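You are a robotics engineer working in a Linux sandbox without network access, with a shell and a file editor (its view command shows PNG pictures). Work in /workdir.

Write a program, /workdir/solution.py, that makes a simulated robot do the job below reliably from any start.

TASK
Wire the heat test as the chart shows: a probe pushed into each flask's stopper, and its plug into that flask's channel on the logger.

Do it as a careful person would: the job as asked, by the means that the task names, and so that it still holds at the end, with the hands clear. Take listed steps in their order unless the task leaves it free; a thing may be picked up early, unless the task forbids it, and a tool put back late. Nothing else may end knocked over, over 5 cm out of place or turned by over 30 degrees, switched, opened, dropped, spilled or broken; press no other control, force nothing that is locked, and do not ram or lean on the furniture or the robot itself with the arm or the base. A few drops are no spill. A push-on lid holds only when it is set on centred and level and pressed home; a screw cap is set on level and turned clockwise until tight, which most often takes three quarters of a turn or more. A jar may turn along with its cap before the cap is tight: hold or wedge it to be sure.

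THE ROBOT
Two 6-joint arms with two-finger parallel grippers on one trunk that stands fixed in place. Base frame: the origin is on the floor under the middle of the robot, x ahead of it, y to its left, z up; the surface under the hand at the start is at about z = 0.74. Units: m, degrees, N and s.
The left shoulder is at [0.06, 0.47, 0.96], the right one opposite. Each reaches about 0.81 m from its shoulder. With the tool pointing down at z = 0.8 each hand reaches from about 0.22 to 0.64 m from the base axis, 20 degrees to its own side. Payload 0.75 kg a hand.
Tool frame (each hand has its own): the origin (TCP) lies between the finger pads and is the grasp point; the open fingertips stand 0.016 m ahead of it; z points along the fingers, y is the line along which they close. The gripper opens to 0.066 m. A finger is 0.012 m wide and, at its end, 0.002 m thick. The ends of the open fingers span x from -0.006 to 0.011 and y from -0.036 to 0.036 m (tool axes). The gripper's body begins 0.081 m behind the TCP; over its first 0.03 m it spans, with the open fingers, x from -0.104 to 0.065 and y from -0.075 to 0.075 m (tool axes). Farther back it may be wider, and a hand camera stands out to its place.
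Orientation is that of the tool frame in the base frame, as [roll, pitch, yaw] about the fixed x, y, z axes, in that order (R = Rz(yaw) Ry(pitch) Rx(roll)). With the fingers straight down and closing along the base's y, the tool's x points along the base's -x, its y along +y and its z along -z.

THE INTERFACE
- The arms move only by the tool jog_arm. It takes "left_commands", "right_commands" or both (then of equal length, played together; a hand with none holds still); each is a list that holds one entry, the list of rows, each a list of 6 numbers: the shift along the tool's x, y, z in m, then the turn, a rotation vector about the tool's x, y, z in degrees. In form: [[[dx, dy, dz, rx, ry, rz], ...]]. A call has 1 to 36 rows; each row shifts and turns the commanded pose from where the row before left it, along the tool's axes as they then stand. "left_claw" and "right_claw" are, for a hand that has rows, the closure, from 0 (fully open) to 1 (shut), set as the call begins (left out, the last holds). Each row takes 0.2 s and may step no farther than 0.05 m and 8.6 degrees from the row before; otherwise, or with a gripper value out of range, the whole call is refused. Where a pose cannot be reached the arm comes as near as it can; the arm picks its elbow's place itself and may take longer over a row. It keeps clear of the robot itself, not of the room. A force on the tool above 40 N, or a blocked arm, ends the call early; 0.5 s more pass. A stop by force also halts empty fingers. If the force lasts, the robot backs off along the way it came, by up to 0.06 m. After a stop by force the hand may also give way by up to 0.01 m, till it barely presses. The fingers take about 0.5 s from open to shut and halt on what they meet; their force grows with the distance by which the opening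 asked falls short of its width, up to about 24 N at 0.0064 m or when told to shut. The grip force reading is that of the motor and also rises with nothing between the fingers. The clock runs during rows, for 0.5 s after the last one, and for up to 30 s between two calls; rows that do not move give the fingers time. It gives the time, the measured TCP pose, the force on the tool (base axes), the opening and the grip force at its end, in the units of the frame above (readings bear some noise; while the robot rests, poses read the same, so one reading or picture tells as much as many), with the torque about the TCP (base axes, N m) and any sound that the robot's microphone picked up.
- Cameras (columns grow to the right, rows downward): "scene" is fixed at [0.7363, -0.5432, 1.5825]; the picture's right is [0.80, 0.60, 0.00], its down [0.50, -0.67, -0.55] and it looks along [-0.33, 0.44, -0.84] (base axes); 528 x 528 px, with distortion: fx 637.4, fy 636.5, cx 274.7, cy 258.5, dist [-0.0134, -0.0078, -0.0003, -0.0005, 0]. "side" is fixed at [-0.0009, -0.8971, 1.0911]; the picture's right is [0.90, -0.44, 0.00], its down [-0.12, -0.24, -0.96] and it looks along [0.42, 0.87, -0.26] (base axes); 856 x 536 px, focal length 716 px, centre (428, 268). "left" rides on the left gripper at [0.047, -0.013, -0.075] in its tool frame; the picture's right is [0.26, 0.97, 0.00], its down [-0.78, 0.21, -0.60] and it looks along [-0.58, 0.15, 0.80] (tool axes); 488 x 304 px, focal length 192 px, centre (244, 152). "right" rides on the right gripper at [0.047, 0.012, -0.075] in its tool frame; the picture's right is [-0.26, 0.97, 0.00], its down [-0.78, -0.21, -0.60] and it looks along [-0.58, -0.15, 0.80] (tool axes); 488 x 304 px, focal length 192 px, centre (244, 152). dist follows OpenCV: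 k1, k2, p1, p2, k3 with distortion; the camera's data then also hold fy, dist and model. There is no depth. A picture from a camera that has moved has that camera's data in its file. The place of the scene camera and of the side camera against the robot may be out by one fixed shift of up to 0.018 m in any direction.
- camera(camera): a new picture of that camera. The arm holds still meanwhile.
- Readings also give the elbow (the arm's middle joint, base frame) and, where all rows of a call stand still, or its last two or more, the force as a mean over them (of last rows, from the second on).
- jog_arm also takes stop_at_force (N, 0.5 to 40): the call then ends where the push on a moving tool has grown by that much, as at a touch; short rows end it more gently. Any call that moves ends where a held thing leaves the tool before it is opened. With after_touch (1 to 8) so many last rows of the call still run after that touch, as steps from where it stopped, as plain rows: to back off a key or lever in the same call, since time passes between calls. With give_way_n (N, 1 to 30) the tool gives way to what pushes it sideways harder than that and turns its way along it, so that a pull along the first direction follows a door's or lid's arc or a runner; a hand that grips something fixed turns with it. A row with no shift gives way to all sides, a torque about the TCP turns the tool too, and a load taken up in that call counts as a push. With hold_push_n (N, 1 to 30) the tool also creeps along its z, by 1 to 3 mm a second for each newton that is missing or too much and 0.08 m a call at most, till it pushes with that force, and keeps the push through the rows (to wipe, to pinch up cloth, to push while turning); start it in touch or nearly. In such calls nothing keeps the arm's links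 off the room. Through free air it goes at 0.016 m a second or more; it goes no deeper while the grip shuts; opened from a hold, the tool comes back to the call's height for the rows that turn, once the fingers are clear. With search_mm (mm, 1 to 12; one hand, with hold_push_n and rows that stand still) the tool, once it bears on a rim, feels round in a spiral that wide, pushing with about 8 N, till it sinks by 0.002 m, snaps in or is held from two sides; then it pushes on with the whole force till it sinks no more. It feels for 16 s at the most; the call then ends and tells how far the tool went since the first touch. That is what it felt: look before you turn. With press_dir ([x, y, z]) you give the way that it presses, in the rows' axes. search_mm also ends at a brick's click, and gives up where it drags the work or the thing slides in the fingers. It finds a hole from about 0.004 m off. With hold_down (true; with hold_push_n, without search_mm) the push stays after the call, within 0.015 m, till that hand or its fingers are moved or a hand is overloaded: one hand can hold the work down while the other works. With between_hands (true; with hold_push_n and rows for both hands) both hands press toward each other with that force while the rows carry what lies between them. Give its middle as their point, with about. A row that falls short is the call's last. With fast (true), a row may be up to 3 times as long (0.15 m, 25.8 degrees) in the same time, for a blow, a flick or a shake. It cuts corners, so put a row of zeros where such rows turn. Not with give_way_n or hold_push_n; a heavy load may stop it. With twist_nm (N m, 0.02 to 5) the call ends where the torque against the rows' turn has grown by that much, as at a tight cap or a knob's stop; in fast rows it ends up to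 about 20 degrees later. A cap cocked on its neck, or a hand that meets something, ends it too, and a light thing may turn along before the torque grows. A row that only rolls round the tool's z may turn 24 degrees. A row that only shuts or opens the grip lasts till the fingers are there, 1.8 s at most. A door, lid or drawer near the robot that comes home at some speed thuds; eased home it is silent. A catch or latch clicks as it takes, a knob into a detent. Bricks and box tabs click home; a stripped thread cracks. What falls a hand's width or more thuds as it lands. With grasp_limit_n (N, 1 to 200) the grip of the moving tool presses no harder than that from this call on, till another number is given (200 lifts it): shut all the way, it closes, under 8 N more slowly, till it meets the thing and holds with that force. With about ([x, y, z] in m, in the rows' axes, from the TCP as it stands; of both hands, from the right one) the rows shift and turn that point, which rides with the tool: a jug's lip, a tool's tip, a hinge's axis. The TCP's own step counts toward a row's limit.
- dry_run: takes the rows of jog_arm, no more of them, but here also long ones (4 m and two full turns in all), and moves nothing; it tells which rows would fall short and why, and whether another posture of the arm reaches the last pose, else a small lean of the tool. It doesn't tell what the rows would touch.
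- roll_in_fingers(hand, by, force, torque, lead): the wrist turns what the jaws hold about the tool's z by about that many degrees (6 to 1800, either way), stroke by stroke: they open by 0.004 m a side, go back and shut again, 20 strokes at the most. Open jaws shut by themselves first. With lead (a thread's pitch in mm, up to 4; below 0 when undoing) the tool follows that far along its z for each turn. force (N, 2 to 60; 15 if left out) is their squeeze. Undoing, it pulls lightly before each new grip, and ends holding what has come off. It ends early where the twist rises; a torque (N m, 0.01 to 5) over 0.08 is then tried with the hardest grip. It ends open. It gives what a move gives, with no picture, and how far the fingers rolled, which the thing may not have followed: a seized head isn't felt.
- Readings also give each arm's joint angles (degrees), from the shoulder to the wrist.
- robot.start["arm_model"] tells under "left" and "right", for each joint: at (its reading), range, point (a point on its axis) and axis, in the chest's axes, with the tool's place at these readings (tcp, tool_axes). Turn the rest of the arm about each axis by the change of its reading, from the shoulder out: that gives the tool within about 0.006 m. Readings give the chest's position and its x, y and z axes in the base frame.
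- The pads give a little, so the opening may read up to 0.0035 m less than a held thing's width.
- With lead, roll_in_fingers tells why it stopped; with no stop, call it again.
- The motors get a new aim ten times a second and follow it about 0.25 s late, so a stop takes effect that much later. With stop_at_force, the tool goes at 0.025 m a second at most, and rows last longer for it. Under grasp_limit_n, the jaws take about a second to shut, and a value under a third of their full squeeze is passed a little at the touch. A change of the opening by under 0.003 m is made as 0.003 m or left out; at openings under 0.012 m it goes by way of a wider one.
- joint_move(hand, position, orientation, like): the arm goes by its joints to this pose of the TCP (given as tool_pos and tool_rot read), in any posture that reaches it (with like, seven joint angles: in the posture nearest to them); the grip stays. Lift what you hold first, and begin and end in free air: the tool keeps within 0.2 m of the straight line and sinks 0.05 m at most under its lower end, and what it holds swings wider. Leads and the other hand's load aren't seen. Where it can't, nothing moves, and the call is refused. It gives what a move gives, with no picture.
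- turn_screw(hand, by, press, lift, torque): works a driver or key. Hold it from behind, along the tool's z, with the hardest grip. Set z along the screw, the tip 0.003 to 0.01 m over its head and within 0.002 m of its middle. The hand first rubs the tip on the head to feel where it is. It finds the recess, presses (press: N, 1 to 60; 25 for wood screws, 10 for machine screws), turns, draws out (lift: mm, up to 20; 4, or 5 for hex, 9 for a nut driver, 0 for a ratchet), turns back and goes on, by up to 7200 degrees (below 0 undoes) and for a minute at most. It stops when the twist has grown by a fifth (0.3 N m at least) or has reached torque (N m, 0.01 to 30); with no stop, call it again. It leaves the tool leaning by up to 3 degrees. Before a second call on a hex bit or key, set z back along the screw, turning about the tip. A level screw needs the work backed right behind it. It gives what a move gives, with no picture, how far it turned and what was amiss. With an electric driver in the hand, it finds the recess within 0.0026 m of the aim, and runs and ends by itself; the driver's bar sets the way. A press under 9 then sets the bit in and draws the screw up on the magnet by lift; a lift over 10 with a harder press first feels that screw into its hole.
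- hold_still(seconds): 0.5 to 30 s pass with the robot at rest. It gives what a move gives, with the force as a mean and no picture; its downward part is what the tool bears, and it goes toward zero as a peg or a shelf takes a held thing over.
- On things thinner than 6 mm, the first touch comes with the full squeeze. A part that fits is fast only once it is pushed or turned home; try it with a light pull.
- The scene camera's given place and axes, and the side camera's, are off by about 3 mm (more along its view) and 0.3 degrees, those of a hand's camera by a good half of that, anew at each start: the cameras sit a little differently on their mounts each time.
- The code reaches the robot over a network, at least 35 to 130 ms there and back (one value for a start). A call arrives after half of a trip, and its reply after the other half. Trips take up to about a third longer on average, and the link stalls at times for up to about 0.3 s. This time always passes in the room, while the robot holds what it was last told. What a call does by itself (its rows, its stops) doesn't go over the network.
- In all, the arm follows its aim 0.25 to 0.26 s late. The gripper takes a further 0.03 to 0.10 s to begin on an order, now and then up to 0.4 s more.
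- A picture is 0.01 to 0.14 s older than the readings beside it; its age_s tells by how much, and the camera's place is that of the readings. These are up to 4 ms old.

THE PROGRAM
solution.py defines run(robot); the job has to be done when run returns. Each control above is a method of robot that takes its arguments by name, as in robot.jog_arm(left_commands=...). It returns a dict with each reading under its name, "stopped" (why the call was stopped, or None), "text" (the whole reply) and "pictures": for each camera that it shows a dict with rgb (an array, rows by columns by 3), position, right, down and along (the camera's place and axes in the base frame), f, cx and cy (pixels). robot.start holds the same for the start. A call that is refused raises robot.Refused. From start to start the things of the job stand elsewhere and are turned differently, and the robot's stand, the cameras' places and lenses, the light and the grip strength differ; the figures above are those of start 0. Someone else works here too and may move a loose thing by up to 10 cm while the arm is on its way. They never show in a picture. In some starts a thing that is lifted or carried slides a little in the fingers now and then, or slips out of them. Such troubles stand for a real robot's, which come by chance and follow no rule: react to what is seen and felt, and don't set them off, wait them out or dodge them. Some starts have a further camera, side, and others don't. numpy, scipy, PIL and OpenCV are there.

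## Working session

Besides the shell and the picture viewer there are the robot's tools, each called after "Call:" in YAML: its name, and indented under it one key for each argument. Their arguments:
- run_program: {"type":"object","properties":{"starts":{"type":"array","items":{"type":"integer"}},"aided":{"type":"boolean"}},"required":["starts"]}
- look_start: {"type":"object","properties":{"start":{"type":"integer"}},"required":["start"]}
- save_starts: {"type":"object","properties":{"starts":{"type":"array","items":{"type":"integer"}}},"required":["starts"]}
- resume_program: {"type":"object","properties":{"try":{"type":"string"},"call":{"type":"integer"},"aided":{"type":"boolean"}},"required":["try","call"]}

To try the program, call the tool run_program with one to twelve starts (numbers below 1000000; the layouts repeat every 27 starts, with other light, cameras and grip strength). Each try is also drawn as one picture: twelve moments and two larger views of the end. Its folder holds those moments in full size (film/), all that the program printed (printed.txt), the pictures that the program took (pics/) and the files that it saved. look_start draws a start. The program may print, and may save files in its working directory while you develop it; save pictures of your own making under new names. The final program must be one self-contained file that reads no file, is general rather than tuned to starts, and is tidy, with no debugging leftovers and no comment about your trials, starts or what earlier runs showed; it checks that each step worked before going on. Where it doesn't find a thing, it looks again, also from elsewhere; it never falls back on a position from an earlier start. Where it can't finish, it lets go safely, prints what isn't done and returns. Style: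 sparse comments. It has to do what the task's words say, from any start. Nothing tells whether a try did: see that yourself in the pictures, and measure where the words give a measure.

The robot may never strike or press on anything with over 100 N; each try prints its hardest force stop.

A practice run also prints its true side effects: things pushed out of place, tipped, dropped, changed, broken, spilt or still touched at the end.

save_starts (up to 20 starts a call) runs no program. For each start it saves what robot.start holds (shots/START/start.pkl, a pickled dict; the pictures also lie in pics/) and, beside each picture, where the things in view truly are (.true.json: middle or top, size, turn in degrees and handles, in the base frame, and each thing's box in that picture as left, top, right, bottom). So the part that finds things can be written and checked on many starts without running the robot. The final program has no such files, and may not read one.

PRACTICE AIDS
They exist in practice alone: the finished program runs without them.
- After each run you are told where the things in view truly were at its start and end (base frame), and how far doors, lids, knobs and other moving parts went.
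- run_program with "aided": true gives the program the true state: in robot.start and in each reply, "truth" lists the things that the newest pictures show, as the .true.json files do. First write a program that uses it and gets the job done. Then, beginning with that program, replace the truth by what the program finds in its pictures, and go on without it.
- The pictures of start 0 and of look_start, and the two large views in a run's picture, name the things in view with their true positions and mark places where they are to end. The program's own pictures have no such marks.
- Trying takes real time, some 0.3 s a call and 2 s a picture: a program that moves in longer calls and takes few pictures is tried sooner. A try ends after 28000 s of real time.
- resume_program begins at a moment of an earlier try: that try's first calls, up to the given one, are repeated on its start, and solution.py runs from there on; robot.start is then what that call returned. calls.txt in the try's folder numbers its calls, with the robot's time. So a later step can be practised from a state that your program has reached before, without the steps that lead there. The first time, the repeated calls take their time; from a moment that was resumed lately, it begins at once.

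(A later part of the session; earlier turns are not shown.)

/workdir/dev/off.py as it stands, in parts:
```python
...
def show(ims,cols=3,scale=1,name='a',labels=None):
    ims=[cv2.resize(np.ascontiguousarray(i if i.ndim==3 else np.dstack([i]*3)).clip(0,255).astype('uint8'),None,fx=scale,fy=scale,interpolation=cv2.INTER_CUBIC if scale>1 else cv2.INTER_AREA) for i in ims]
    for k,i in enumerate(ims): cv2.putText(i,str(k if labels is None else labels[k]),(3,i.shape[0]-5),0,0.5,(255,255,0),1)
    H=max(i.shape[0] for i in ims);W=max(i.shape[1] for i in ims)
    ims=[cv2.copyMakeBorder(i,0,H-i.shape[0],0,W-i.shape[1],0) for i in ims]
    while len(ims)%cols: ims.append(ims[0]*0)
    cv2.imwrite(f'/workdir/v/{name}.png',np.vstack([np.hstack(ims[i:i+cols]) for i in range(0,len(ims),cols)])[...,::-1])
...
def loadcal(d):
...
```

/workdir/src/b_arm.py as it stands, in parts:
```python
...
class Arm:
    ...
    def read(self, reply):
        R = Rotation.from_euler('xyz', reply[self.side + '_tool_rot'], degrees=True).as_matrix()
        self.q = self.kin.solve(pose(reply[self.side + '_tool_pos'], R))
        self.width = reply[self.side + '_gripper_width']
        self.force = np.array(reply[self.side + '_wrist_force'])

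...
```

```bash
cd /workdir && cat src/d_find.py src/e_room.py
```

```text
def ramp(value, low, high):
    return np.clip((value - low) / (high - low), 0, 1)


def orange(rgb):
    r, g, b = np.moveaxis(rgb + 4, -1, 0)
    return np.minimum(ramp((r - g) / (r + g), 0.0, 0.16), ramp((g - b) / (g + b), 0.04, 0.16))


def green(rgb):
    r, g, b = np.moveaxis(rgb + 4, -1, 0)
    return (g > 1.2 * r) & (g > 1.08 * b)


def white(rgb):
    mat = green(rgb)
    level = np.median(rgb[mat][:, 1]) if mat.sum() > 50 else 100.0
    least = rgb.min(-1)
    return ramp(least / (rgb.max(-1) + 1), 0.68, 0.82) * ramp(least / level, 0.8, 1.2)


# An opening is a dark spot of the first radius, with plain ground at the second.
SOCKET, HOLE = (0.007, 0.0115), (0.002, 0.008)
Kind = namedtuple('Kind', 'name body pin colour opening')
PROBE = Kind('probe', 0.036, 0.050, orange, HOLE)
PLUG = Kind('plug', 0.030, 0.014, white, SOCKET)
RADIUS = 0.0075
BOOT = 0.012
FLASK_HEIGHT, FLASK_RADIUS, STOPPER_RADIUS = 0.192, 0.029, 0.017
LOGGER_HEIGHT, SOCKET_PITCH, SOCKETS = 0.050, 0.038, 6

Part = namedtuple('Part', 'centre axis score')


def peaks(score, least, apart):
    """Indices of the local maxima, best first."""
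    top = (score == ndimage.maximum_filter(score, apart)) & (score > least)
    return np.argwhere(top)[np.argsort(-score[top])]


def find_parts(shot, kind, centre, half):
    """Probes or plugs that lie at the height of centre, within half of it."""
    step = 0.002
    points = level_sheet(centre, np.asarray(half) + 0.03, step)
    steep = (shot.origin[2] - centre[2]) / length(points - shot.origin) > 0.6
    colour = kind.colour(shot.rgb).astype(np.float32)
    mask = shot.sample(points, colour)
    offsets = np.dstack(np.mgrid[-16:17, -16:17]) * step
    angles = np.radians(np.arange(0, 180, 10))
    scores = []
    for angle in angles:
        along, across = offsets @ heading(angle)[:2], abs(offsets @ heading(angle + np.pi / 2)[:2])
        end = abs(along) - kind.body / 2
        ends = (end > 0.005) & (end < 0.012) & (across > 0.003) & (across < 0.008)
        body, ahead, behind, beside = (
            cv2.filter2D(mask, -1, (zone / zone.sum()).astype(np.float32)) for zone in (
                (end < -0.001) & (across < 0.0065), ends & (along > 0), ends & (along < 0),
                (end < 0) & (across > 0.0105) & (across < 0.0145)))
        scores.append(body - 0.8 * np.maximum(ahead, behind) - 0.4 * beside)
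    parts = []
    for i, j in peaks(np.max(scores, 0) * steep * shot.sees(points), 0.45, 9)[:12]:
        part = outline_part(shot, colour, kind, points[i, j], heading(angles[np.argmax([s[i, j] for s in scores])]))
        if part and (abs(part.centre - centre)[:2] < half).all() and all(
                length(part.centre - other.centre) > 0.012 for other in parts):
            parts.append(part)
    return parts


def run_around(profile, middle):
    """Where a profile falls to half its level on each side of an index."""
    level = np.median(profile[middle - 6:middle + 7]) / 2
    ends = []
    for side in (profile[middle::-1], profile[middle:]):
        k = np.argmax(side < level)
        ends.append(k - (level - side[k]) / (side[k - 1] - side[k]) if k else np.nan)
    return -ends[0], ends[1]


def outline_part(shot, mask, kind, centre, axis):
    """Refine a candidate from its outline; None if it has not the shape, the boot and the pin."""
    step = 0.0005
    reach = int(kind.body * 0.4 / step)
    for _ in range(3):
        side = np.cross(Z, axis)
        points = sheet(centre - 80 * step * axis - 40 * step * side, axis, side, (160.5 * step, 80.5 * step), step)
        patch = shot.sample(points, mask)
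        outline = np.multiply(run_around(ndimage.grey_closing(patch[:, 30:51].mean(1), 13), 80), step)
        rear, fore = (np.multiply(run_around(patch[80 + k:80 + k + reach].mean(0), 40), step) for k in (-reach, 0))
        if not np.isfinite(outline.sum()):
            return None
        eye = shot.origin - centre
        back, front = (end - np.sign(end) * 0.85 * RADIUS * abs(end - eye @ axis) / eye[2] for end in outline)
        width = (np.ptp(rear) + np.ptp(fore)) / 2
        centre = centre + axis * (back + front) / 2
        if width < 0.024:
            centre = centre + side * (rear + fore).mean() / 2
            axis = unit(axis + 0.8 * side * np.clip((fore - rear).mean() / (reach * step), -0.2, 0.2))
    extent = front - back
    if not -0.008 < extent - kind.body < 0.008 or not 0.012 < width < 0.034:
        return None
    if not shot.sees(centre + np.outer([-1, 0, 1], axis) * (extent / 2 + 0.003)).all():
        return None
    ends = [shot.sample(sheet(centre + way * (abs(end) + 0.003) - 0.008 * side, way, side, (0.022, 0.0165), 0.001))
            for way, end in zip((-axis, axis), outline)][::-1]
    blue = np.array([end[:7, 7:10, 2].mean() for end in ends])
    contrast = (blue[0] - blue[1]) / blue.sum()
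    boot = ends[int(contrast > 0)]
    cable = orange(boot[8:]).max(1).mean()
    if abs(contrast) < 0.12 or boot[:5, 7:10].max(-1).min() > 0.55 * shot.sample(centre).max() or cable < 0.15:
        return None
    if green(shot.sample(points[shot.sees(points)])).mean() < 0.2:
        return None
    shape = np.exp(-((extent - kind.body) / 0.01) ** 2 - ((width - 0.016) / 0.01) ** 2)
    return Part(centre, axis * np.sign(contrast), shape * min(abs(contrast), 0.4) / length(centre - shot.origin))


def spot_score(rgb, step, inner, outer, spare=0):
    """How much darker a disc is than the darkest part of a ring around it, some spare twelfths aside."""
    grey = ndimage.gaussian_filter(np.nan_to_num(rgb.mean(-1)), 0.4 * inner / step)
    ring = np.sort([np.roll(grey, np.round(heading(a)[:2] * outer / step).astype(int), (0, 1))
                    for a in np.arange(12) * np.pi / 6], 0)[spare]
    return (ring - grey) / (ring + 30)


def find_spot(shot, near, size, reach, spare=0):
    """The middle of a socket or stopper hole close to a point and at its height; None if unseen."""
    step = size[1] / 20
    points = level_sheet(near, reach + 1.5 * size[1], step)
    rgb = np.where(shot.sees(points)[..., None], shot.sample(points), 0)
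    score = np.where(length(points - near) < reach, spot_score(rgb, step, *size, spare), 0)
    if score.max() < 0.12:
        return None
    spot = points.reshape(-1, 3)[score.argmax()]
    grey = rgb.mean(-1)
    for _ in range(3):
        away = length(points - spot)
        bright = np.median(grey[abs(away - size[1]) < step])
        dark = np.percentile(grey[away < size[0]], 30)
        weight = ramp(grey, 0.75 * bright + 0.25 * dark, 0.4 * bright + 0.6 * dark) * (away < np.mean(size))
        if size is SOCKET:
            weight[away < 0.6 * size[0]] = 1
        if not weight.any():
            return None
        spot = np.tensordot(weight, points, 2) / weight.sum()
    return spot


def looks_down_on(shot, points):
    return (length(points - shot.origin) < 0.45) & (unit(shot.origin - points)[..., 2] > 0.45) & shot.sees(points)


def triangulate(shots, near, size, reach):
    """A spot's place from all pictures that show it."""
    for radius in (reach, reach / 2):
        seen = [(shot.origin, find_spot(shot, near, size, radius)) for shot in shots if looks_down_on(shot, near)]
        seen = np.array([pair for pair in seen if pair[1] is not None])
        if len(seen) < 2:
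            return near
        origins, rays = seen[:, 0], unit(seen[:, 1] - seen[:, 0])
        across = np.eye(3) - rays[:, :, None] * rays[:, None]
        sharp = weight = (0.2 / length(near - origins)) ** 2
        for _ in range(8):
            A = across * weight[:, None, None]
            point = np.linalg.solve(A.sum(0) + 1e-3 * np.eye(3), (A @ origins[..., None]).sum(0)[:, 0] + 1e-3 * near)
            weight = sharp / (1 + (length((across @ (point - origins)[..., None])[..., 0]) / 0.001) ** 2)
        near = point
    return near


def find_sockets(shots, centre, half):
    """The logger's row of sockets, from left to right; None if it is not there."""
    step = 0.002
    points = level_sheet(centre, half, step)
    score = spot_score(mosaic(shots, points), step, *SOCKET)
    score = ndimage.maximum_filter(np.clip(score, 0, 1), 2).astype(np.float32)
    along = (np.arange(SOCKETS) - (SOCKETS - 1) / 2) * SOCKET_PITCH
    best, sockets = 0.25, None
    for angle in np.radians(np.arange(-135, -45, 1.5)):
        row = np.outer(along, heading(angle))
        each = np.array([np.roll(score, -np.round(p[:2] / step).astype(int), (0, 1)) for p in row])
        total = (each.mean(0) + each.min(0)) / 2
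        if total.max() > best:
            best, sockets = total.max(), points.reshape(-1, 3)[total.argmax()] + row
    debug('socket row', best)
    return None if sockets is None else np.array([triangulate(shots, p, SOCKET, 0.014) for p in sockets])


def find_flasks(shots, centre, half):
    """The holes in the plain grey stoppers, as several pictures agree on them."""
    step = 0.001
    points = level_sheet(centre, half, step)
    away = length(np.dstack(np.mgrid[-13:14, -13:14]))
    top = ((away > 5) & (away < 13)).astype(np.float32)
    total, views = 0, 0.5
    for shot in shots:
        weight = looks_down_on(shot, points) * np.minimum(0.25 / length(points - shot.origin), 1) ** 2
        if weight.any():
            rgb = shot.sample(points)
            grey = rgb.mean(-1)
            mean, square, colour = (cv2.filter2D(v, -1, top / top.sum()) for v in (grey, grey ** 2, np.ptp(rgb, axis=-1)))
            rough = np.sqrt(np.maximum(square - mean ** 2, 0)) / (mean + 1)
            score = np.clip(spot_score(rgb, step, *HOLE) - 1.5 * rough, 0, 0.2) * (colour < 0.25 * mean)
            total, views = total + weight * ndimage.maximum_filter(score, 5), views + weight
    score = ndimage.gaussian_filter(total / views + np.zeros(points.shape[:2]), 1.5)
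    debug('holes', [float(score[i, j].round(3)) for i, j in peaks(score, 0.01, 81)[:8]])
    return [triangulate(shots, points[i, j], HOLE, 0.008) for i, j in peaks(score, 0.1, 81)[:8]]


def box_points(low, high, step=0.014):
    """Points on the faces of a box."""
    axes = [np.linspace(a, b, max(2, int((b - a) / step) + 2)) for a, b in zip(low, high)]
    points = np.stack(np.meshgrid(*axes), -1).reshape(-1, 3)
    return points[((points == low) | (points == high)).any(1)]


BODY = np.vstack([box_points((-0.032, -0.076, -0.111), (0.037, 0.076, -0.080), 0.02),
                  box_points((-0.106, -0.022, -0.138), (-0.050, 0.022, -0.094), 0.025),
                  box_points((0.036, -0.026, -0.090), (0.064, 0.026, -0.062), 0.03),
                  box_points((-0.040, -0.040, -0.235), (0.040, 0.040, -0.120), 0.05)])


def finger_points(width):
    return np.array([(0.002 + x * (0.006 + min(0.36 * d, 0.022)), y * (width / 2 + thick), 0.016 - d)
                     for d in (0, 0.005, 0.012, 0.022, 0.035, 0.05, 0.065, 0.08) for x in (-1, 0, 1) for y in (-1, 1)
                     for thick in (0, 0.002 + min(0.5 * d, 0.036))])


def post_distance(points, top, radius):
    return np.maximum(length(points[..., :2] - top[:2]) - radius, points[..., 2] - top[2])


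def rod_distance(points, a, b, radius):
    t = np.clip((points - a) @ (b - a) / ((b - a) @ (b - a)), 0, 1)
    return length(points - a - t[..., None] * (b - a)) - radius


def parked(arm):
    return pose([0.30, 0.42 * arm.sign, 1.08], aimed(0, 0))


class Room:
    """What the hands have to keep clear of."""
    DECK_FRONT, DECK_TOP = 0.18, 0.835

    def __init__(self, arms):
        self.arms = arms
        self.table = 0.74
        self.holes = []
        self.sockets = None
        self.chart = None
        self.standing = []
        self.views = {}

    def other(self, arm):
        return self.arms[arm is self.arms[0]]

    def logger_frame(self):
        """At the middle of the sockets; x leads away from the robot."""
        left = unit((self.sockets[0] - self.sockets[-1]) * [1, 1, 0])
        return pose(self.sockets.mean(0), np.c_[np.cross(left, Z), left, Z])

    def distance(self, points):
        """From points to the nearest thing that stands on the table or belongs to the robot's stand."""
        gaps = [np.maximum(points[..., 0] - self.DECK_FRONT, points[..., 2] - self.DECK_TOP)]
        gaps += [post_distance(points, arm.kin.shoulder + 0.04 * Z, 0.085) for arm in self.arms]
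        for hole in self.holes:
            gaps += [post_distance(points, hole, STOPPER_RADIUS),
                     post_distance(points, hole - 0.016 * Z, FLASK_RADIUS + 0.003)]
        gaps += [post_distance(points, top, RADIUS) for top in self.standing]
        if self.sockets is not None:
            local = apply(inverse(self.logger_frame()), points)
            gaps.append((abs(local - [0.035, 0, -LOGGER_HEIGHT]) - [0.061, 0.126, LOGGER_HEIGHT]).max(-1))
        if self.chart is not None:
            foot, normal = self.chart
            gaps.append(np.maximum((points - foot) @ normal, points[..., 2] - foot[2] - 0.28))
        return np.min(gaps, 0)

    def clearance(self, arm, q, width, load=None, alone=False):
        """The least gap around the arm, its hand and its load for each row of joint angles."""
        elbow, wrist, tool = arm.kin.joints(q + arm.calibration[:6])
        fingers = finger_points(width) if load is None else np.vstack([finger_points(width), load])
        body = apply(tool, BODY)
        points = np.concatenate([body, apply(tool, fingers)], 1)
        forearm = np.linspace(elbow, wrist, 6, axis=1)
        gaps = [self.distance(points).min(1), self.distance(forearm).min(1) - 0.04,
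                body[..., 2].min(1) - self.table, points[..., 2].min(1) - self.table + 0.008]
        if not alone:
            other = self.other(arm)
            elbow, wrist, tool = other.kin.joints(other.q)
            both = np.concatenate([body[:, ::3], forearm], 1)
            gaps += [rod_distance(both, elbow, wrist, 0.08).min(1), rod_distance(both, wrist, tool[:3, 3], 0.11).min(1)]
        return np.min(gaps, 0)

    def passable(self, arm, stops, load):
        """Whether a path through these joint angles stays clear, with more margin away from its ends."""
        q = np.vstack([np.linspace(a, b, 2 + int(abs(b - a).max() / (2.5 * DEG))) for a, b in zip(stops, stops[1:])])
        gap = self.clearance(arm, q, arm.width, load)
        gone = np.r_[0, np.cumsum(length(np.diff(arm.kin.tool(q)[:, :3, 3], axis=0)))]
        ends = np.minimum(gap[0] + 0.25 * np.maximum(gone - 0.1, 0), gap[-1] + 0.25 * np.maximum(gone[-1] - gone - 0.1, 0))
        return (gap > np.minimum(0.022, 0.75 * ends - 0.002)).all()

    def travel(self, arm, T, load=None, tether=None):
        """Carry the hand to a pose, over or around what is in the way; tether is a place to stay near."""
        goal = arm.solve(T)

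        def detours(T):
            found = [(0, [])]
            for up in (0.04, 0.09, 0.15, 0.22, 0.3):
                for inward in (0, 0.4, 0.8):
                    p = T[:3, 3] + up * Z + inward * ([0.33, 0.3 * arm.sign, 0] - T[:3, 3] * [1, 1, 0])
                    if tether is not None:
                        slack = max(0.47, length(T[:3, 3] - tether) - 0.3 * up)
                        p = tether + unit(p - tether) * min(length(p - tether), slack)
                    q = arm.solve(pose(p, T[:3, :3]))
                    if arm.kin.room(q) > 2 * DEG and p[2] < 1.16:
                        found.append((length(p - T[:3, 3]), [q]))
            return found

        if arm.kin.room(goal) > 0:
            routes = [(a + b, out + back + [goal]) for a, out in detours(arm.tool()) for b, back in detours(T)]
            for _, stops in sorted(routes, key=lambda route: route[0]):
                if self.passable(arm, [arm.q] + stops, load):
                    for q in stops:
                        arm.move(q, 0.035 if load is None else 0.022)
                    return
        raise Trouble(f'no free way for the {arm.side} hand')

    def park(self, arm):
        self.travel(arm, parked(arm))

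    def viewpoint(self, arm, points, used):
        """The hand pose, away from the used ones, that shows most of these points on the table; and which it shows."""
        if arm not in self.views:
            x, y, z, yaw, tilt = (v.ravel() for v in np.meshgrid(
                np.arange(0.26, 0.62, 0.07), np.arange(-0.05, 0.56, 0.075), (0.22, 0.28, 0.34),
                np.radians([-90, -45, 0, 45, 90]), np.radians([-35, -15, 10])))
            T = pose(np.c_[x, arm.sign * y, self.table + z], aimed(yaw, tilt))
            T = T[arm.kin.room(arm.solve(T)) > 10 * DEG]
            self.views[arm] = T[self.clearance(arm, arm.solve(T), arm.OPENING, alone=True) > 0.05]
        T = self.views[arm]
        cameras = T @ arm.eye()
        sights = cameras[:, None, :3, 3] - points
        shows = (length(sights) < 0.43) & (unit(sights)[..., 2] > 0.7)
        for corner in 0.036 * heading(np.arange(4) * np.pi / 2):
            local = apply(inverse(cameras), points + corner)
            shows &= arm.lens.free(arm.lens.centre + arm.lens.f * local[..., :2] / np.maximum(local[..., 2:], 1e-3))
        view, point = np.nonzero(shows)
        lines = points[point, None] + np.linspace(0.1, 0.8, 8)[:, None] * sights[view, point, None]
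        shows[view, point] = (self.distance(lines) > 0.004).all(1)
        worth = (shows * (1 + 0.1 / length(sights))).sum(1) - 0.2 * abs(arm.solve(T) - arm.q).max(1)
        for earlier in used:
            worth[length(cameras[:, :3, 3] - earlier) < 0.07] = -np.inf
        return T[worth.argmax()], shows[worth.argmax()]
```

```bash
cd /workdir && cat src/f_grasp.py src/g_fit.py src/h_loose.py src/i_job.py
```

```text
Grasp = namedtuple('Grasp', 'tilt bank skew depth')
Hold = namedtuple('Hold', 'front axis')
WORK_TILT = 41 * DEG
GAPE = 0.027
SETBACK = 0.0145
MM = 4  # samples in a millimetre of a strip


def grasp_pose(kind, centre, axis, grasp):
    """The tool pose for a grasp, with the camera on the side of the tip; also where the part then lies in the hand."""
    tilt, bank, skew, depth = (np.asarray(v, float) for v in grasp)
    R = aimed(np.arctan2(axis[..., 1], axis[..., 0]) + np.pi + skew, -tilt, bank)
    along = np.stack([np.cos(tilt), 0 * tilt, np.sin(tilt)], -1)
    share = ramp(tilt, 0, 25 * DEG)[..., None]
    pinch = 0.016 * Z + (0.002 - 0.006 * share) * X - depth[..., None] * np.cross(along, Y)
    setback = kind.body / 2 + share * (SETBACK - kind.body / 2)
    T = pose(centre + axis * (kind.body / 2 - setback) - (R @ pinch[..., None])[..., 0], R)
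    return T, Hold(pinch + setback * along, along)


def part_points(kind, front, axis):
    return front + np.linspace(-kind.body - BOOT, kind.pin, 9)[:, None] * axis


def grasp_choices(working):
    """Grasps that suit the insertion, or any that will do to shift a part; best first."""
    tilts, banks, skews = ((41, 45, 38), (0, 8, 15, 21), (0, 8, 15)) if working else (
        (-20, 0, 20, 35), (0, 10, 20, 28, 35), (0, 12, 24))
    rows = np.array([(t, b * i, s * j) for t in tilts for b in banks for s in skews
                     for i in (1, -1)[:1 + (b > 0)] for j in (1, -1)[:1 + (s > 0)]], float)
    cost = abs(rows - [tilts[0] if working else 15, 0, 0]) @ [1.5 if working else 0.3, 1.2, 1]
    tilt, bank, skew = np.radians(rows[np.argsort(cost)]).T
    depth = np.minimum((RADIUS - 0.0095 * np.sin(abs(bank))) / np.cos(bank), 0.0055)
    return Grasp(tilt, bank, skew, depth), np.sort(cost)


def plan_grasp(room, arm, kind, part, others, working):
    """The cheapest grasp that is in reach and free of collision, with its cost; None if there is none."""
    grasps, cost = grasp_choices(working)
    T, _ = grasp_pose(kind, part.centre, part.axis, grasps)
    q, above = arm.solve(T), arm.solve(shifted(T, 0.05 * Z))
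    slack = np.minimum(arm.kin.room(q), arm.kin.room(above))
    ok = np.flatnonzero(slack > 4 * DEG)
    if not len(ok):
        return None
    gap = np.minimum(room.clearance(arm, q[ok], GAPE), room.clearance(arm, above[ok], GAPE))
    cost = cost[ok] + 2000 * np.maximum(0.012 - gap, 0) + np.maximum(12 - slack[ok] / DEG, 0)
    hand = apply(T[ok], np.vstack([finger_points(GAPE), BODY]))
    for other in others:
        near = rod_distance(hand, other.centre - 0.018 * other.axis, other.centre + 0.018 * other.axis, RADIUS).min(1)
        cost += 4000 * np.maximum(0.002 - near, 0)
    cost[gap < 0.0045] = np.inf
    best = cost.argmin()
    return (Grasp(*(v[ok[best]] for v in grasps)), cost[best]) if np.isfinite(cost[best]) else None


def window(profile, first, last):
    """Means over a window that runs from first to last samples ahead, along the first axis."""
    return np.roll(ndimage.uniform_filter1d(profile, last - first + 1, 0), -((first + last + 1) // 2), 0)


def part_strip(shots, kind, hold):
    """Points of the tool frame along and across a part, and how each picture shows them."""
    strip = sheet(hold.front - (kind.body + 0.04) * hold.axis - 0.012 * Y, hold.axis, Y,
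                  (kind.body + kind.pin + 0.07, 0.0241), 0.001 / MM)
    rgb = np.stack([shot.sample(apply(shot.tool, strip)) for shot in shots], 2)
    tone = ndimage.gaussian_filter(np.sqrt(rgb), (1, 1, 0, 0))
    return strip, rgb, tone, np.median(length(window(tone, 1, MM) - window(tone, -MM, -1)), -1)


def rear_rim(kind, rgb, tone, step):
    """Row and lane of a strip at which the black boot meets the body."""
    light = ndimage.uniform_filter1d(np.median(tone.max(-1), -1), 2 * MM, 1)
    cable = ndimage.maximum_filter1d(np.median(orange(rgb), -1), 3 * MM, 1)
    rim = np.minimum(window(light, MM, 5 * MM), window(light, 1, MM)) - np.maximum(
        window(light, -MM, -1), window(light, -9 * MM, -MM))
    rim = rim * (0.3 + window(cable, -17 * MM, -14 * MM))
    rim = ndimage.uniform_filter1d(rim, 5 * MM, 1)[22 * MM:58 * MM, 8 * MM:16 * MM]
    if rim.max() < 1:
        raise Trouble(f'the {kind.name} is not seen between the fingers')
    row, lane = np.add(np.unravel_index(rim.argmax(), rim.shape), (22 * MM, 8 * MM))
    return row - MM + step[row - MM:row + MM, lane - MM:lane + MM + 1].mean(1).argmax(), lane


def rear_shift(shot, kind, hold):
    """How far a part's rear end lies behind where the hold puts it."""
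    return 0.04 - rear_rim(kind, *part_strip([shot], kind, hold)[1:])[0] / MM / 1000


def landmarks(shots, kind, hold):
    """Points of the tool frame in line with a held part's rear rim, front rim and tip; and whether the tip was clear."""
    strip, rgb, tone, step = part_strip(shots, kind, hold)
    row, lane = rear_rim(kind, rgb, tone, step)
    first = row + round((kind.body * 1000 - 2) * MM)
    shoulders = step[first:first + 9 * MM][:, lane + np.r_[-4 * MM:-3 * MM + 1, 3 * MM:4 * MM + 1]]
    front = first + shoulders.mean(1).argmax()
    shaft, ahead = window(tone, -4 * MM, -MM), window(tone, 2, 2 * MM)
    sides = [np.roll(shaft, k * 3 * MM, 1) for k in (-1, 1)]
    end = np.min([length(shaft - other) for other in sides + [ahead]], 0) + length(window(tone, -MM, -1) - window(tone, 1, MM))
    end = np.median(end - np.mean([length(side - ahead) for side in sides], 0), -1)
    end = ndimage.gaussian_filter(end, (0.5, 2)) * np.exp(-(np.linspace(-12, 12, end.shape[1]) / 5) ** 2)
    first = front + round(kind.pin * 600 * MM)
    end = end[first:first + round(kind.pin * 700 * MM)]
    tip = tuple(np.add(np.unravel_index(end.argmax(), end.shape), (first, 0)))
    debug('marks', np.round(np.array([(row, lane), (front, lane), tip]) / MM - [kind.body * 1000 + 40, 12], 2).tolist(), round(end.max(), 1))
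    return np.array([strip[row, lane], strip[front, lane], strip[tip]]), end.max() > 1.5


def measure_hold(shots, kind, hold):
    """Where the held part lies in the hand, starting from where it was thought to be."""
    eye = shots[0].arm.eye()[:3, 3]
    marks, tip_seen = landmarks(shots, kind, hold)
    ways = np.array([hold.axis, Y, np.cross(Y, hold.axis)])

    def moved(x):
        axis = rotation(x[3] * Y) @ unit(hold.axis + x[4] * Y)
        return Hold(hold.front + x[:3] @ ways + SETBACK * (axis - hold.axis), axis)

    def misses(x):
        front, axis = moved(x)
        up = np.cross(Y, axis)
        points = np.array([front - (kind.body + 0.0003) * axis + 0.0072 * up, front + 0.0061 * up,
                           front + (kind.pin - 0.0003) * axis])
        off = np.cross(unit(points - eye), unit(marks - eye))
        off /= [[0.02, 0.003, 0.02], [0.02, 0.005, 0.02], [0.002, 0.002, 0.002] if tip_seen else [1, 1, 1]]
        return np.r_[off.ravel(), x / [0.004, 0.001, 0.0012, 4 * DEG, 2 * DEG]]

    fit = least_squares(misses, np.zeros(5), x_scale=[0.001] * 3 + [0.02] * 2)
    debug('hold', (fit.x[:3] * 1e3).round(1), (fit.x[3:] / DEG).round(1), round(fit.cost, 1))
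    return moved(fit.x)


def upright(yaw, hold):
    """The hand's orientation that points a held part straight down."""
    R = aimed(yaw, np.arctan2(hold.axis[0], hold.axis[2]))
    return rotation(np.cross(R @ hold.axis, -Z)) @ R


class Fitting:
    """Puts the part that an arm holds into the opening at a spot."""

    def __init__(self, room, arm, kind, hold, spot):
        self.room, self.arm, self.kind, self.spot = room, arm, kind, spot
        self.sag = arm.sag()
        yaws = np.radians(np.arange(-60, 61, 5))
        R = np.array([upright(yaw, hold) for yaw in yaws])
        high, low = (arm.solve(placed(hold.front, spot + up * Z, R)) for up in (kind.pin + 0.02, 0.008))
        slack = np.minimum(arm.kin.room(high), arm.kin.room(low)) / DEG
        ok = np.flatnonzero(slack > 2)
        if not len(ok):
            raise Trouble(f'the opening for a {kind.name} is out of reach')
        gap = room.clearance(arm, low[ok], GAPE, alone=True)
        self.yaw = yaws[ok[(np.minimum(slack[ok], 25) - 0.15 * abs(yaws[ok] / DEG) + 3000 * np.minimum(gap, 0.008)).argmax()]]
        self.ahead, self.aside = heading(self.yaw), heading(self.yaw + arm.sign * np.pi / 2)
        self.take(hold)
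        debug('yaw', round(self.yaw / DEG), 'slack', slack[yaws == self.yaw].round(), 'gap', gap[yaws[ok] == self.yaw])

    def take(self, hold):
        self.hold, self.tip, self.R = hold, hold.front + self.kind.pin * hold.axis, upright(self.yaw, hold)

    def where(self):
        return apply(self.arm.tool(), self.tip)

    def at(self, place):
        return placed(self.tip, place, self.R)

    def line_up(self, tether):
        """Hold the tip before plain ground beside the opening and measure both."""
        shots = []
        sight = self.R @ unit(self.tip - self.arm.eye()[:3, 3])
        for side, back in ((1, 0.05), (-0.9, 0.04), (1, 0.03)):
            T = self.at(self.spot + side * (self.kind.opening[0] * 1.7 + 0.006) * self.aside - back * sight)
            if not shots:
                self.room.travel(self.arm, T, part_points(self.kind, *self.hold), tether)
            self.arm.glide(T)
            shots.append(self.arm.shoot())
        self.take(measure_hold(shots, self.kind, self.hold))
        seen = [(shot, find_spot(shot, self.spot, self.kind.opening, 0.009, 3)) for shot in shots]
        debug('spots', [None if s is None else ((s - self.spot) * 1e3).round(1).tolist()[:2] for _, s in seen])
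        seen = [(shot.origin, unit(spot - shot.origin)) for shot, spot in seen if spot is not None]
        if len(seen) < 2:
            raise Trouble(f'the opening for a {self.kind.name} is not where it was')
        return np.median([origin + ray * (ray @ (self.spot - origin)) for origin, ray in seen], 0)

    def sink(self, over, by):
        """One step down; returns how much of it the tip did not follow."""
        height = self.where()[2]
        self.arm.glide(self.at(np.r_[over[:2], height - by]), 0.004)
        return self.where()[2] - height + by

    def tap(self, place, floor):
        """Let the tip down on a place; True if it goes on to the floor instead of bearing."""
        self.arm.glide(self.at(place + 0.008 * Z))
        self.arm.settle(self.at(place + 0.005 * Z), self.tip, 0.0015, 2)
        self.sag, pressed = self.arm.sag(), 0
        path = []
        while pressed < 0.0055 and self.where()[2] > floor:
            pressed = max(0, pressed + self.sink(place, 0.0018))
            path.append((np.array([self.ahead, self.aside, Z]) @ (self.where() - place) * 1e3).round(1).tolist())
        debug('tap', str(path).replace(', ', ' '), self.arm.force)
        return self.where()[2] <= floor

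    def lift_off(self):
        self.arm.relax(self.sag)
        self.arm.glide(self.at(self.where() + 0.005 * Z))

    def find_mouth(self, spot):
        """Touch down beside the opening, and see from there where the tip has to go; None if the part has shifted."""
        if self.tap(spot + 0.0052 * self.aside, spot[2] - 0.008):
            self.lift_off()
            return None
        level, shot = self.where()[2], self.arm.shoot()
        self.lift_off()
        sight = unit(spot - shot.origin)
        mouth = find_spot(shot, spot + sight * (level - spot[2]) / sight[2], self.kind.opening, 0.005, 3)
        shift = rear_shift(shot, self.kind, self.hold)
        debug('mouth', None if mouth is None else (np.array([self.ahead, self.aside, Z]) @ (mouth - spot) * 1e3).round(1), 'shift', round(shift * 1e3, 1))
        return mouth if abs(shift) < 0.0012 else None

    def enter(self, tether):
        """Get the tip into the opening; returns the level of the surface."""
        for _ in range(3):
            mouth = self.find_mouth(self.line_up(tether))
            if mouth is None:
                continue
            for ahead, aside in ((0, 0), (0, 0), (1, 0), (-1, 0), (0, 1), (0, -1), (2, 0), (-2, 0)):
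                if self.tap(mouth + 0.0013 * (ahead * self.ahead + aside * self.aside), mouth[2] - 0.002):
                    debug('entered at', (np.array([self.ahead, self.aside, Z]) @ (self.where() - mouth) * 1e3).round(1))
                    return mouth[2]
                self.lift_off()
        raise Trouble(f'a {self.kind.name} did not find its opening')

    def push_home(self, level):
        """Push straight down until the part goes no further; returns how far short of home the hand is."""
        axis, pressed = self.where(), 0
        while pressed < 0.05 and self.arm.force[2] < (20 if self.where()[2] < level - self.kind.pin + 0.002 else 31):
            pressed = max(0, pressed + self.sink(axis, 0.004))
            debug('  push', (np.array([self.ahead, self.aside, Z]) @ (self.where() - np.r_[axis[:2], level]) * 1e3).round(1), self.arm.force, (rotation_vector(self.arm.tool()[:3, :3] @ self.R.T) / DEG).round(1), self.arm.robot.last['text'].split('\n')[-1][:5])
        return self.where()[2] - level + self.kind.pin

    def let_go(self):
        """Open the fingers and draw them back from around the standing part."""
        self.arm.relax(self.sag)
        self.arm.jaws(GAPE)
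        self.arm.glide(shifted(self.arm.tool(), 0.004 * Z - 0.03 * self.ahead))
        self.arm.glide(shifted(self.arm.tool(), 0.01 * Z - 0.04 * self.ahead), 0.02)


class Loose:
    """The parts of one kind that still lie on the table, each under a number that stays with it."""

    def __init__(self, room, kind, arm):
        self.room, self.kind, self.arm = room, kind, arm
        self.parts = {}

    def find(self, shot, centre, half):
        parts = find_parts(shot, self.kind, np.r_[centre[:2], self.room.table + RADIUS], half)
        return [part for part in parts if part.score > 0.25 and self.room.distance(part.centre + 0.02 * Z) > 0]

    def look(self, arm, points, used, found):
        """Take one more picture of some of these points; returns those that it could not show."""
        T, shown = self.room.viewpoint(arm, points, used)
        if not shown.any():
            return points[:0]
        if arm.width < arm.OPENING - 0.005:
            arm.jaws(arm.OPENING)
        self.room.travel(arm, T)
        shot = arm.shoot()
        used.append(shot.origin)
        found[:] = distinct(found + self.find(shot, shot.origin, 0.28))
        return points[~shown]

    def match(self, found):
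        """Give the found parts their numbers, so that as few as possible have moved."""
        if not found:
            return {}
        numbers = list(self.parts)
        cost = [[np.sqrt(length(old.centre - new.centre) + 0.02 * length(old.axis - new.axis) + 0.002) - 0.01 * new.score
                 for new in found] for old in self.parts.values()]
        return {numbers[i]: found[j] for i, j in zip(*linear_sum_assignment(cost))}

    def scan(self, wanted):
        """Bring the places up to date, searching ever wider until the wanted parts are seen; returns the numbers seen."""
        found, used = [], []
        points = np.array([part.centre for part in self.parts.values()])
        while len(points) and len(found) < len(self.parts):
            points = self.look(self.arm, points, used, found)
        for reach, looks in ((0.0, 2), (0.12, 4), (0.35, 8), (1.0, 12)):
            missing = [number for number in self.parts if number not in self.match(found)]
            if not missing or (reach > 0.12 and not set(missing) & set(wanted)):
                break
            centres = np.array([self.parts[number].centre for number in missing])
            grid = sheet([0.2, -0.62, centres[0, 2]], X, Y, (0.56, 1.25), 0.05).reshape(-1, 3)
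            points = np.vstack([centres, grid[(length(grid[:, None] - centres).min(1) < reach) & (self.room.distance(grid) > 0)]])
            for _ in range(looks):
                if len(points) and len(found) < len(self.parts):
                    points = self.look(self.arm, points, used, found)
        seen = self.match(found)
        debug('scan', self.kind.name, len(used), 'looks;', {n: ((seen[n].centre - p.centre)[:2] * 1e3).round().tolist() if n in seen else None for n, p in self.parts.items()}, len(found))
        self.parts.update(seen)
        return set(seen)


def distinct(parts):
    """Each part once, from its best view."""
    kept = []
    for part in sorted(parts, key=lambda part: -part.score):
        if all(rod_distance(part.centre, p.centre - 0.02 * p.axis, p.centre + 0.02 * p.axis, 0.011) > 0 for p in kept):
            kept.append(part)
    return kept


# x, y, z, yaw, tilt and bank of the left hand; the right one mirrors them.
SURVEY = [(0.30, 0.20, 1.05, 0, -10, 0), (0.40, 0.16, 1.04, -30, -15, 0), (0.42, 0.14, 1.00, -15, 20, 0),
          (0.34, 0.20, 1.00, 10, 35, 0), (0.42, 0.30, 1.08, -35, 30, 0), (0.36, 0.36, 1.12, -40, 0, -20),
          (0.42, 0.40, 1.02, 0, -15, 0), (0.28, 0.40, 1.00, 20, -20, 0), (0.30, 0.30, 0.98, -70, -35, 0),
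          (0.38, 0.26, 1.00, -90, -45, 0), (0.36, 0.18, 1.06, -90, -20, 20), (0.30, 0.14, 1.10, -45, 5, 15)]


class Job:
    def __init__(self, robot):
        self.arms = self.left, self.right = [Arm(robot, side) for side in ('left', 'right')]
        self.room = Room(self.arms)
        self.probes, self.plugs = Loose(self.room, PROBE, self.left), Loose(self.room, PLUG, self.right)
        self.partner = {}
        self.wiring = []

    def survey(self):
        """Calibrate both arms, find the logger, the flasks and the leads, and read the chart."""
        room, shots = self.room, []
        for arm in self.arms:
            arm.move(arm.solve(parked(arm)), 0.035)
        for arm in self.arms:
            arm.jaws(arm.OPENING)
            shots.append(arm.shoot())
            for x, y, z, yaw, tilt, bank in SURVEY:
                R = aimed(arm.sign * yaw * DEG, tilt * DEG, arm.sign * bank * DEG)
                arm.move(arm.solve(pose([x, arm.sign * y, z], R)), 0.035)
                shots.append(arm.shoot())
            room.park(arm)
        points = calibrate(self.arms, shots)
        room.sockets = find_sockets(shots, np.array([0.52, -0.08, room.table + LOGGER_HEIGHT]), (0.17, 0.42))
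        room.table = np.median(room.sockets[:, 2]) - LOGGER_HEIGHT
        holes = find_flasks(shots, np.array([0.54, 0.22, room.table + FLASK_HEIGHT]), (0.16, 0.36))
        room.holes = sorted(holes, key=lambda hole: length(hole - room.sockets[0]))
        room.chart = find_chart(points, room.logger_frame())
        self.wiring = read_chart(shots, room)
        for loose in (self.probes, self.plugs):
            centre = np.array([0.38, 0.32 * loose.arm.sign])
            parts = distinct([part for shot in shots if shot.arm is loose.arm for part in loose.find(shot, centre, (0.22, 0.32))])
            loose.parts = dict(enumerate(sorted(parts[:len(self.wiring)], key=lambda part: -part.centre[0])))
        debug('table', room.table, 'wiring', np.array(self.wiring).T.tolist(), [[p.centre[:2].round(3).tolist() for p in l.parts.values()] for l in (self.probes, self.plugs)])

    def pinch(self, arm, loose, number, grasp):
        """Come down on a part, looking again on the way, shut the fingers on it and lift it a little."""
        kind = loose.kind

        def above(height):
            part = loose.parts[number]
            return shifted(grasp_pose(kind, part.centre, part.axis, grasp)[0], height * Z)

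        def look_again():
            old = loose.parts[number]
            near = [part for part in loose.find(arm.shoot(), old.centre, 0.012) if part.axis @ old.axis > 0.95]
            if not near:
                raise Trouble(f'a {kind.name} is not where it was')
            debug('refind', ((near[0].centre - old.centre) * 1e3).round(1), round(np.cross(old.axis, near[0].axis)[2] / DEG, 1), round(near[0].score, 1))
            loose.parts[number] = near[0]

        hold = grasp_pose(kind, Z, X, grasp)[1]
        arm.jaws(GAPE)
        self.room.travel(arm, above(0.05))
        look_again()
        arm.glide(above(0.022))
        look_again()
        arm.glide(above(0.005))
        arm.settle(above(0), hold.front, 0.0015)
        debug('down', ((apply(arm.tool(), hold.front) - apply(above(0), hold.front)) * 1e3).round(1))
        arm.jaws(0)
        debug('width', arm.width)
        if not 0.0112 < arm.width < 0.0155:
            raise Trouble(f'the fingers did not close on a {kind.name} alone')
        arm.glide(above(0.02))
        return hold

    def plan(self, loose, number, arm, working):
        others = [part for n, part in loose.parts.items() if n != number]
        return plan_grasp(self.room, arm, loose.kind, loose.parts[number], others, working)

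    def tug(self, number):
        """Draw the held plug along its lead until one probe follows; returns that probe's number."""
        free = [n for n in self.probes.parts if n not in self.partner.values()]
        if len(free) == 1:
            return free[0]
        for _ in range(6):
            before = dict(self.probes.parts)
            away = unit((self.right.tool()[:3, 3] - np.mean([before[n].centre for n in free], 0)) * [0.3, 1, 0])
            self.right.glide(shifted(self.right.tool(), 0.03 * away))
            seen = self.probes.scan(free)
            gone = {n: (self.probes.parts[n].centre - before[n].centre) @ away for n in free}
            first, second = sorted(free, key=gone.get)[::-1][:2]
            if seen >= set(free) and 0.009 < gone[first] < 0.04 and gone[second] < 0.4 * gone[first]:
                return first
        raise Trouble('no single probe followed a plug')

    def connect(self, loose, number, spot, tether=None):
        arm, kind = loose.arm, loose.kind
        grasp, cost = self.plan(loose, number, arm, True)
        debug('== grasp', kind.name, number, loose.parts[number].centre[:2], (np.array(grasp[:3]) / DEG).round(), round(cost))
        hold = self.pinch(arm, loose, number, grasp)
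        if kind is PLUG and number not in self.partner:
            self.partner[number] = self.tug(number)
            debug('partner', self.partner)
        arm.glide(shifted(arm.tool(), 0.04 * Z), 0.015)
        fitting = Fitting(self.room, arm, kind, measure_hold([arm.shoot()], kind, hold), spot)
        short = fitting.push_home(fitting.enter(tether))
        debug('short', round(short * 1e3, 1), 'shift', rear_shift(arm.shoot(), kind, fitting.hold))
        fitting.let_go()
        arm.shoot()
        self.room.standing.append(spot + (kind.body + BOOT) * Z)
        del loose.parts[number]

    def wire(self):
        leads = {}
        for socket, flask in self.wiring:
            self.plugs.scan(self.plugs.parts)
            self.probes.scan(self.probes.parts)
            plans = {n: self.plan(self.plugs, n, self.right, True) for n in self.plugs.parts}
            number = min((n for n in plans if plans[n]), key=lambda n: plans[n][1] / 200 - self.plugs.parts[n].centre[0])
            self.connect(self.plugs, number, self.room.sockets[socket])
            leads[flask] = socket, self.partner[number]
        self.room.park(self.right)
        for flask, (socket, number) in sorted(leads.items()):
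            self.probes.scan([number])
            self.connect(self.probes, number, self.room.holes[flask], self.room.sockets[socket] + 0.05 * Z)
        self.room.park(self.left)


def run(robot):
    job = Job(robot)
    job.survey()
    job.wire()
```

```bash
cd /workdir && cat build.py dev/head.py dev/off.py; ls runs/018_start15 | head; ls -d */ ; ls tries* 2>/dev/null | tail
```

```text
import sys,glob
src=''.join(open(f).read() for f in sorted(glob.glob('/workdir/src/*.py')))
if __name__=='__main__':
    if sys.argv[1]=='final':
        import re
        src=re.sub(r'^ *debug\(.*\n','',src,flags=re.M)
    else:
        src+='\ndebug=print\n'+(open(sys.argv[2]).read() if len(sys.argv)>2 and sys.argv[2]!='-' else '')+open('/workdir/dev/head.py').read()+'\nRESUME=%r\n'%(sys.argv[3:] or None)
    open('/workdir/solution.py','w').write(src)


import sys, pickle, time, traceback
np.set_printoptions(precision=4, suppress=True, linewidth=200)
class Rec:
    def __init__(s, robot):
        s.r = robot; s.start = robot.start; s.Refused = robot.Refused; s.log = []; s.npic = 0; s.old = []
        if RESUME:
            s.start, log = pickle.load(open('/workdir/runs/%s/rec.pkl' % RESUME[0], 'rb')); s.old = log[:int(RESUME[1])]
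    def __getattr__(s, name):
        def call(**kw):
            if len(s.log) < len(s.old):
                entry = s.old[len(s.log)]; assert entry[0] == name, ('replay', len(s.log), entry[0], name); s.log.append(entry)
                if isinstance(entry[2], str): raise s.Refused(entry[2])
                for k, v in kw.items():
                    if k.endswith('commands') and (np.shape(v) != np.shape(entry[1][k]) or abs(np.array(v) - entry[1][k]).max() > 2e-3): print('REPLAY DIFFERS')
                r = dict(entry[2]); r['pictures'] = {k: {**p, 'rgb': cv2.imdecode(p['rgb'], 1)} for k, p in r['pictures'].items()}
                s.npic += bool(r['pictures']); s.last = r
                return r
            try: r = getattr(s.r, name)(**kw)
            except s.Refused as e:
                s.log.append((name, kw, str(e))); raise
            c = dict(r); c['pictures'] = {k: {**p, 'rgb': cv2.imencode('.png', np.asarray(p['rgb']))[1]} for k, p in (r.get('pictures') or {}).items()}
            s.npic += bool(c['pictures']); s.log.append((name, kw, c)); s.last = r
            return r
        return call
_run = run
def run(robot):
    rec = Rec(robot); old = sys.stdout
    class Out:
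        def __init__(s): s.f = open('out.txt', 'w', buffering=1); s.nl = True
        def write(s, t):
            if s.nl and t: s.f.write('[c%d p%d] ' % (len(rec.log), rec.npic))
            s.f.write(t); s.nl = t.endswith('\n') if t else s.nl
        def flush(s): pass
    sys.stdout = Out()
    try: _run(rec)
    except Exception: print(traceback.format_exc())
    finally:
        sys.stdout = old
        pickle.dump((rec.start, rec.log), open('rec.pkl', 'wb'))
import sys,glob,pickle,json,time
sys.path.insert(0,'/workdir')
from build import src
exec(compile(src,'/workdir/v/src.py','exec')); open('/workdir/v/src.py','w').write(src)
debug=print
np.set_printoptions(precision=4,suppress=True,linewidth=200)
class End(Exception): pass
class Replay:
    class Refused(Exception): pass
    def __init__(s,d):
        s.dir=glob.glob("/workdir/runs/"+(f"{int(d):03d}_*" if ":" not in str(d) else "%03d_start%s"%(int(d.split(":")[0]),d.split(":")[1])))[0]; s.start,s.log=pickle.load(open(s.dir+'/rec.pkl','rb')); s.i=0; s.npic=0
    def reply(s,i):
        r=s.log[i][2]
        if isinstance(r,str): raise s.Refused(r)
        r=dict(r); r['pictures']={k:{**p,'rgb':cv2.imdecode(p['rgb'],1)} for k,p in r['pictures'].items()}; return r
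    def pics(s): return [(i,k,p) for i,l in enumerate(s.log) if l[0]=='camera' for k,p in s.reply(i)['pictures'].items()]
    def __getattr__(s,name):
        def call(**kw):
            if s.i>=len(s.log) or s.log[s.i][0]!=name: raise End((s.i,name))
            s.i+=1; s.npic+=name=='camera'; s.last=s.reply(s.i-1); return s.last
        return call
def show(ims,cols=3,scale=1,name='a',labels=None):
    ims=[cv2.resize(np.ascontiguousarray(i if i.ndim==3 else np.dstack([i]*3)).clip(0,255).astype('uint8'),None,fx=scale,fy=scale,interpolation=cv2.INTER_CUBIC if scale>1 else cv2.INTER_AREA) for i in ims]
    for k,i in enumerate(ims): cv2.putText(i,str(k if labels is None else labels[k]),(3,i.shape[0]-5),0,0.5,(255,255,0),1)
    H=max(i.shape[0] for i in ims);W=max(i.shape[1] for i in ims)
    ims=[cv2.copyMakeBorder(i,0,H-i.shape[0],0,W-i.shape[1],0) for i in ims]
    while len(ims)%cols: ims.append(ims[0]*0)
    cv2.imwrite(f'/workdir/v/{name}.png',np.vstack([np.hstack(ims[i:i+cols]) for i in range(0,len(ims),cols)])[...,::-1])
def load(d):
    r=Replay(d); arms=[Arm(r,s) for s in('left','right')]; shots=[]
    for i,(name,kw,rep) in enumerate(r.log):
        if name=='camera' and kw['camera'] in('left','right'):
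            a=arms[kw['camera']=='right']; p=r.reply(i)['pictures'][a.side]
            if a.mount is None: a.mount=inverse(a.kin.tool(a.q))@camera_pose(p)
            s=Shot(a,p); s.truth=rep.get('truth'); s.call=i; shots.append(s)
        elif isinstance(rep,dict) and 'left_tool_pos' in rep:
            for a in arms: a.read(rep)
    return r,arms,shots
def grid(x0,x1,y0,y1,z,res):
    Xs,Ys=np.meshgrid(np.arange(x1,x0,-res),np.arange(y1,y0,-res),indexing='ij'); return np.dstack([Xs,Ys,Xs*0+z])
import io,contextlib,os
def loadcal(d):
    r,arms,shots=load(d); f=r.dir+'/cal.pkl'
    if os.path.exists(f):
        for a,c in zip(arms,pickle.load(open(f,'rb'))): a.calibration=c
    else:
        with contextlib.redirect_stdout(io.StringIO()): calibrate(arms,shots[:26])
        pickle.dump([a.calibration for a in arms],open(f,'wb'))
    for s in shots: s.locate()
    return r,arms,shots
calls.txt
film
film.png
out.txt
pics
printed.txt
rec.pkl
solution.py
dev/
pics/
runs/
shots/
src/
start0/
v/
```

```bash
cd /workdir && cat > dev/t10.py <<'E'
exec(open('/workdir/dev/off.py').read())
r,arms,shots=loadcal('18')
print(len(shots))
idx=[91,92,93,94,104,105,106,107,114,115,116,108]
show([shots[i].rgb for i in idx],cols=3,scale=1.2,labels=idx)
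E
python3 dev/t10.py; cat runs/018_start15/printed.txt | tail -20 | cut -c1-250
```

```text
117
```

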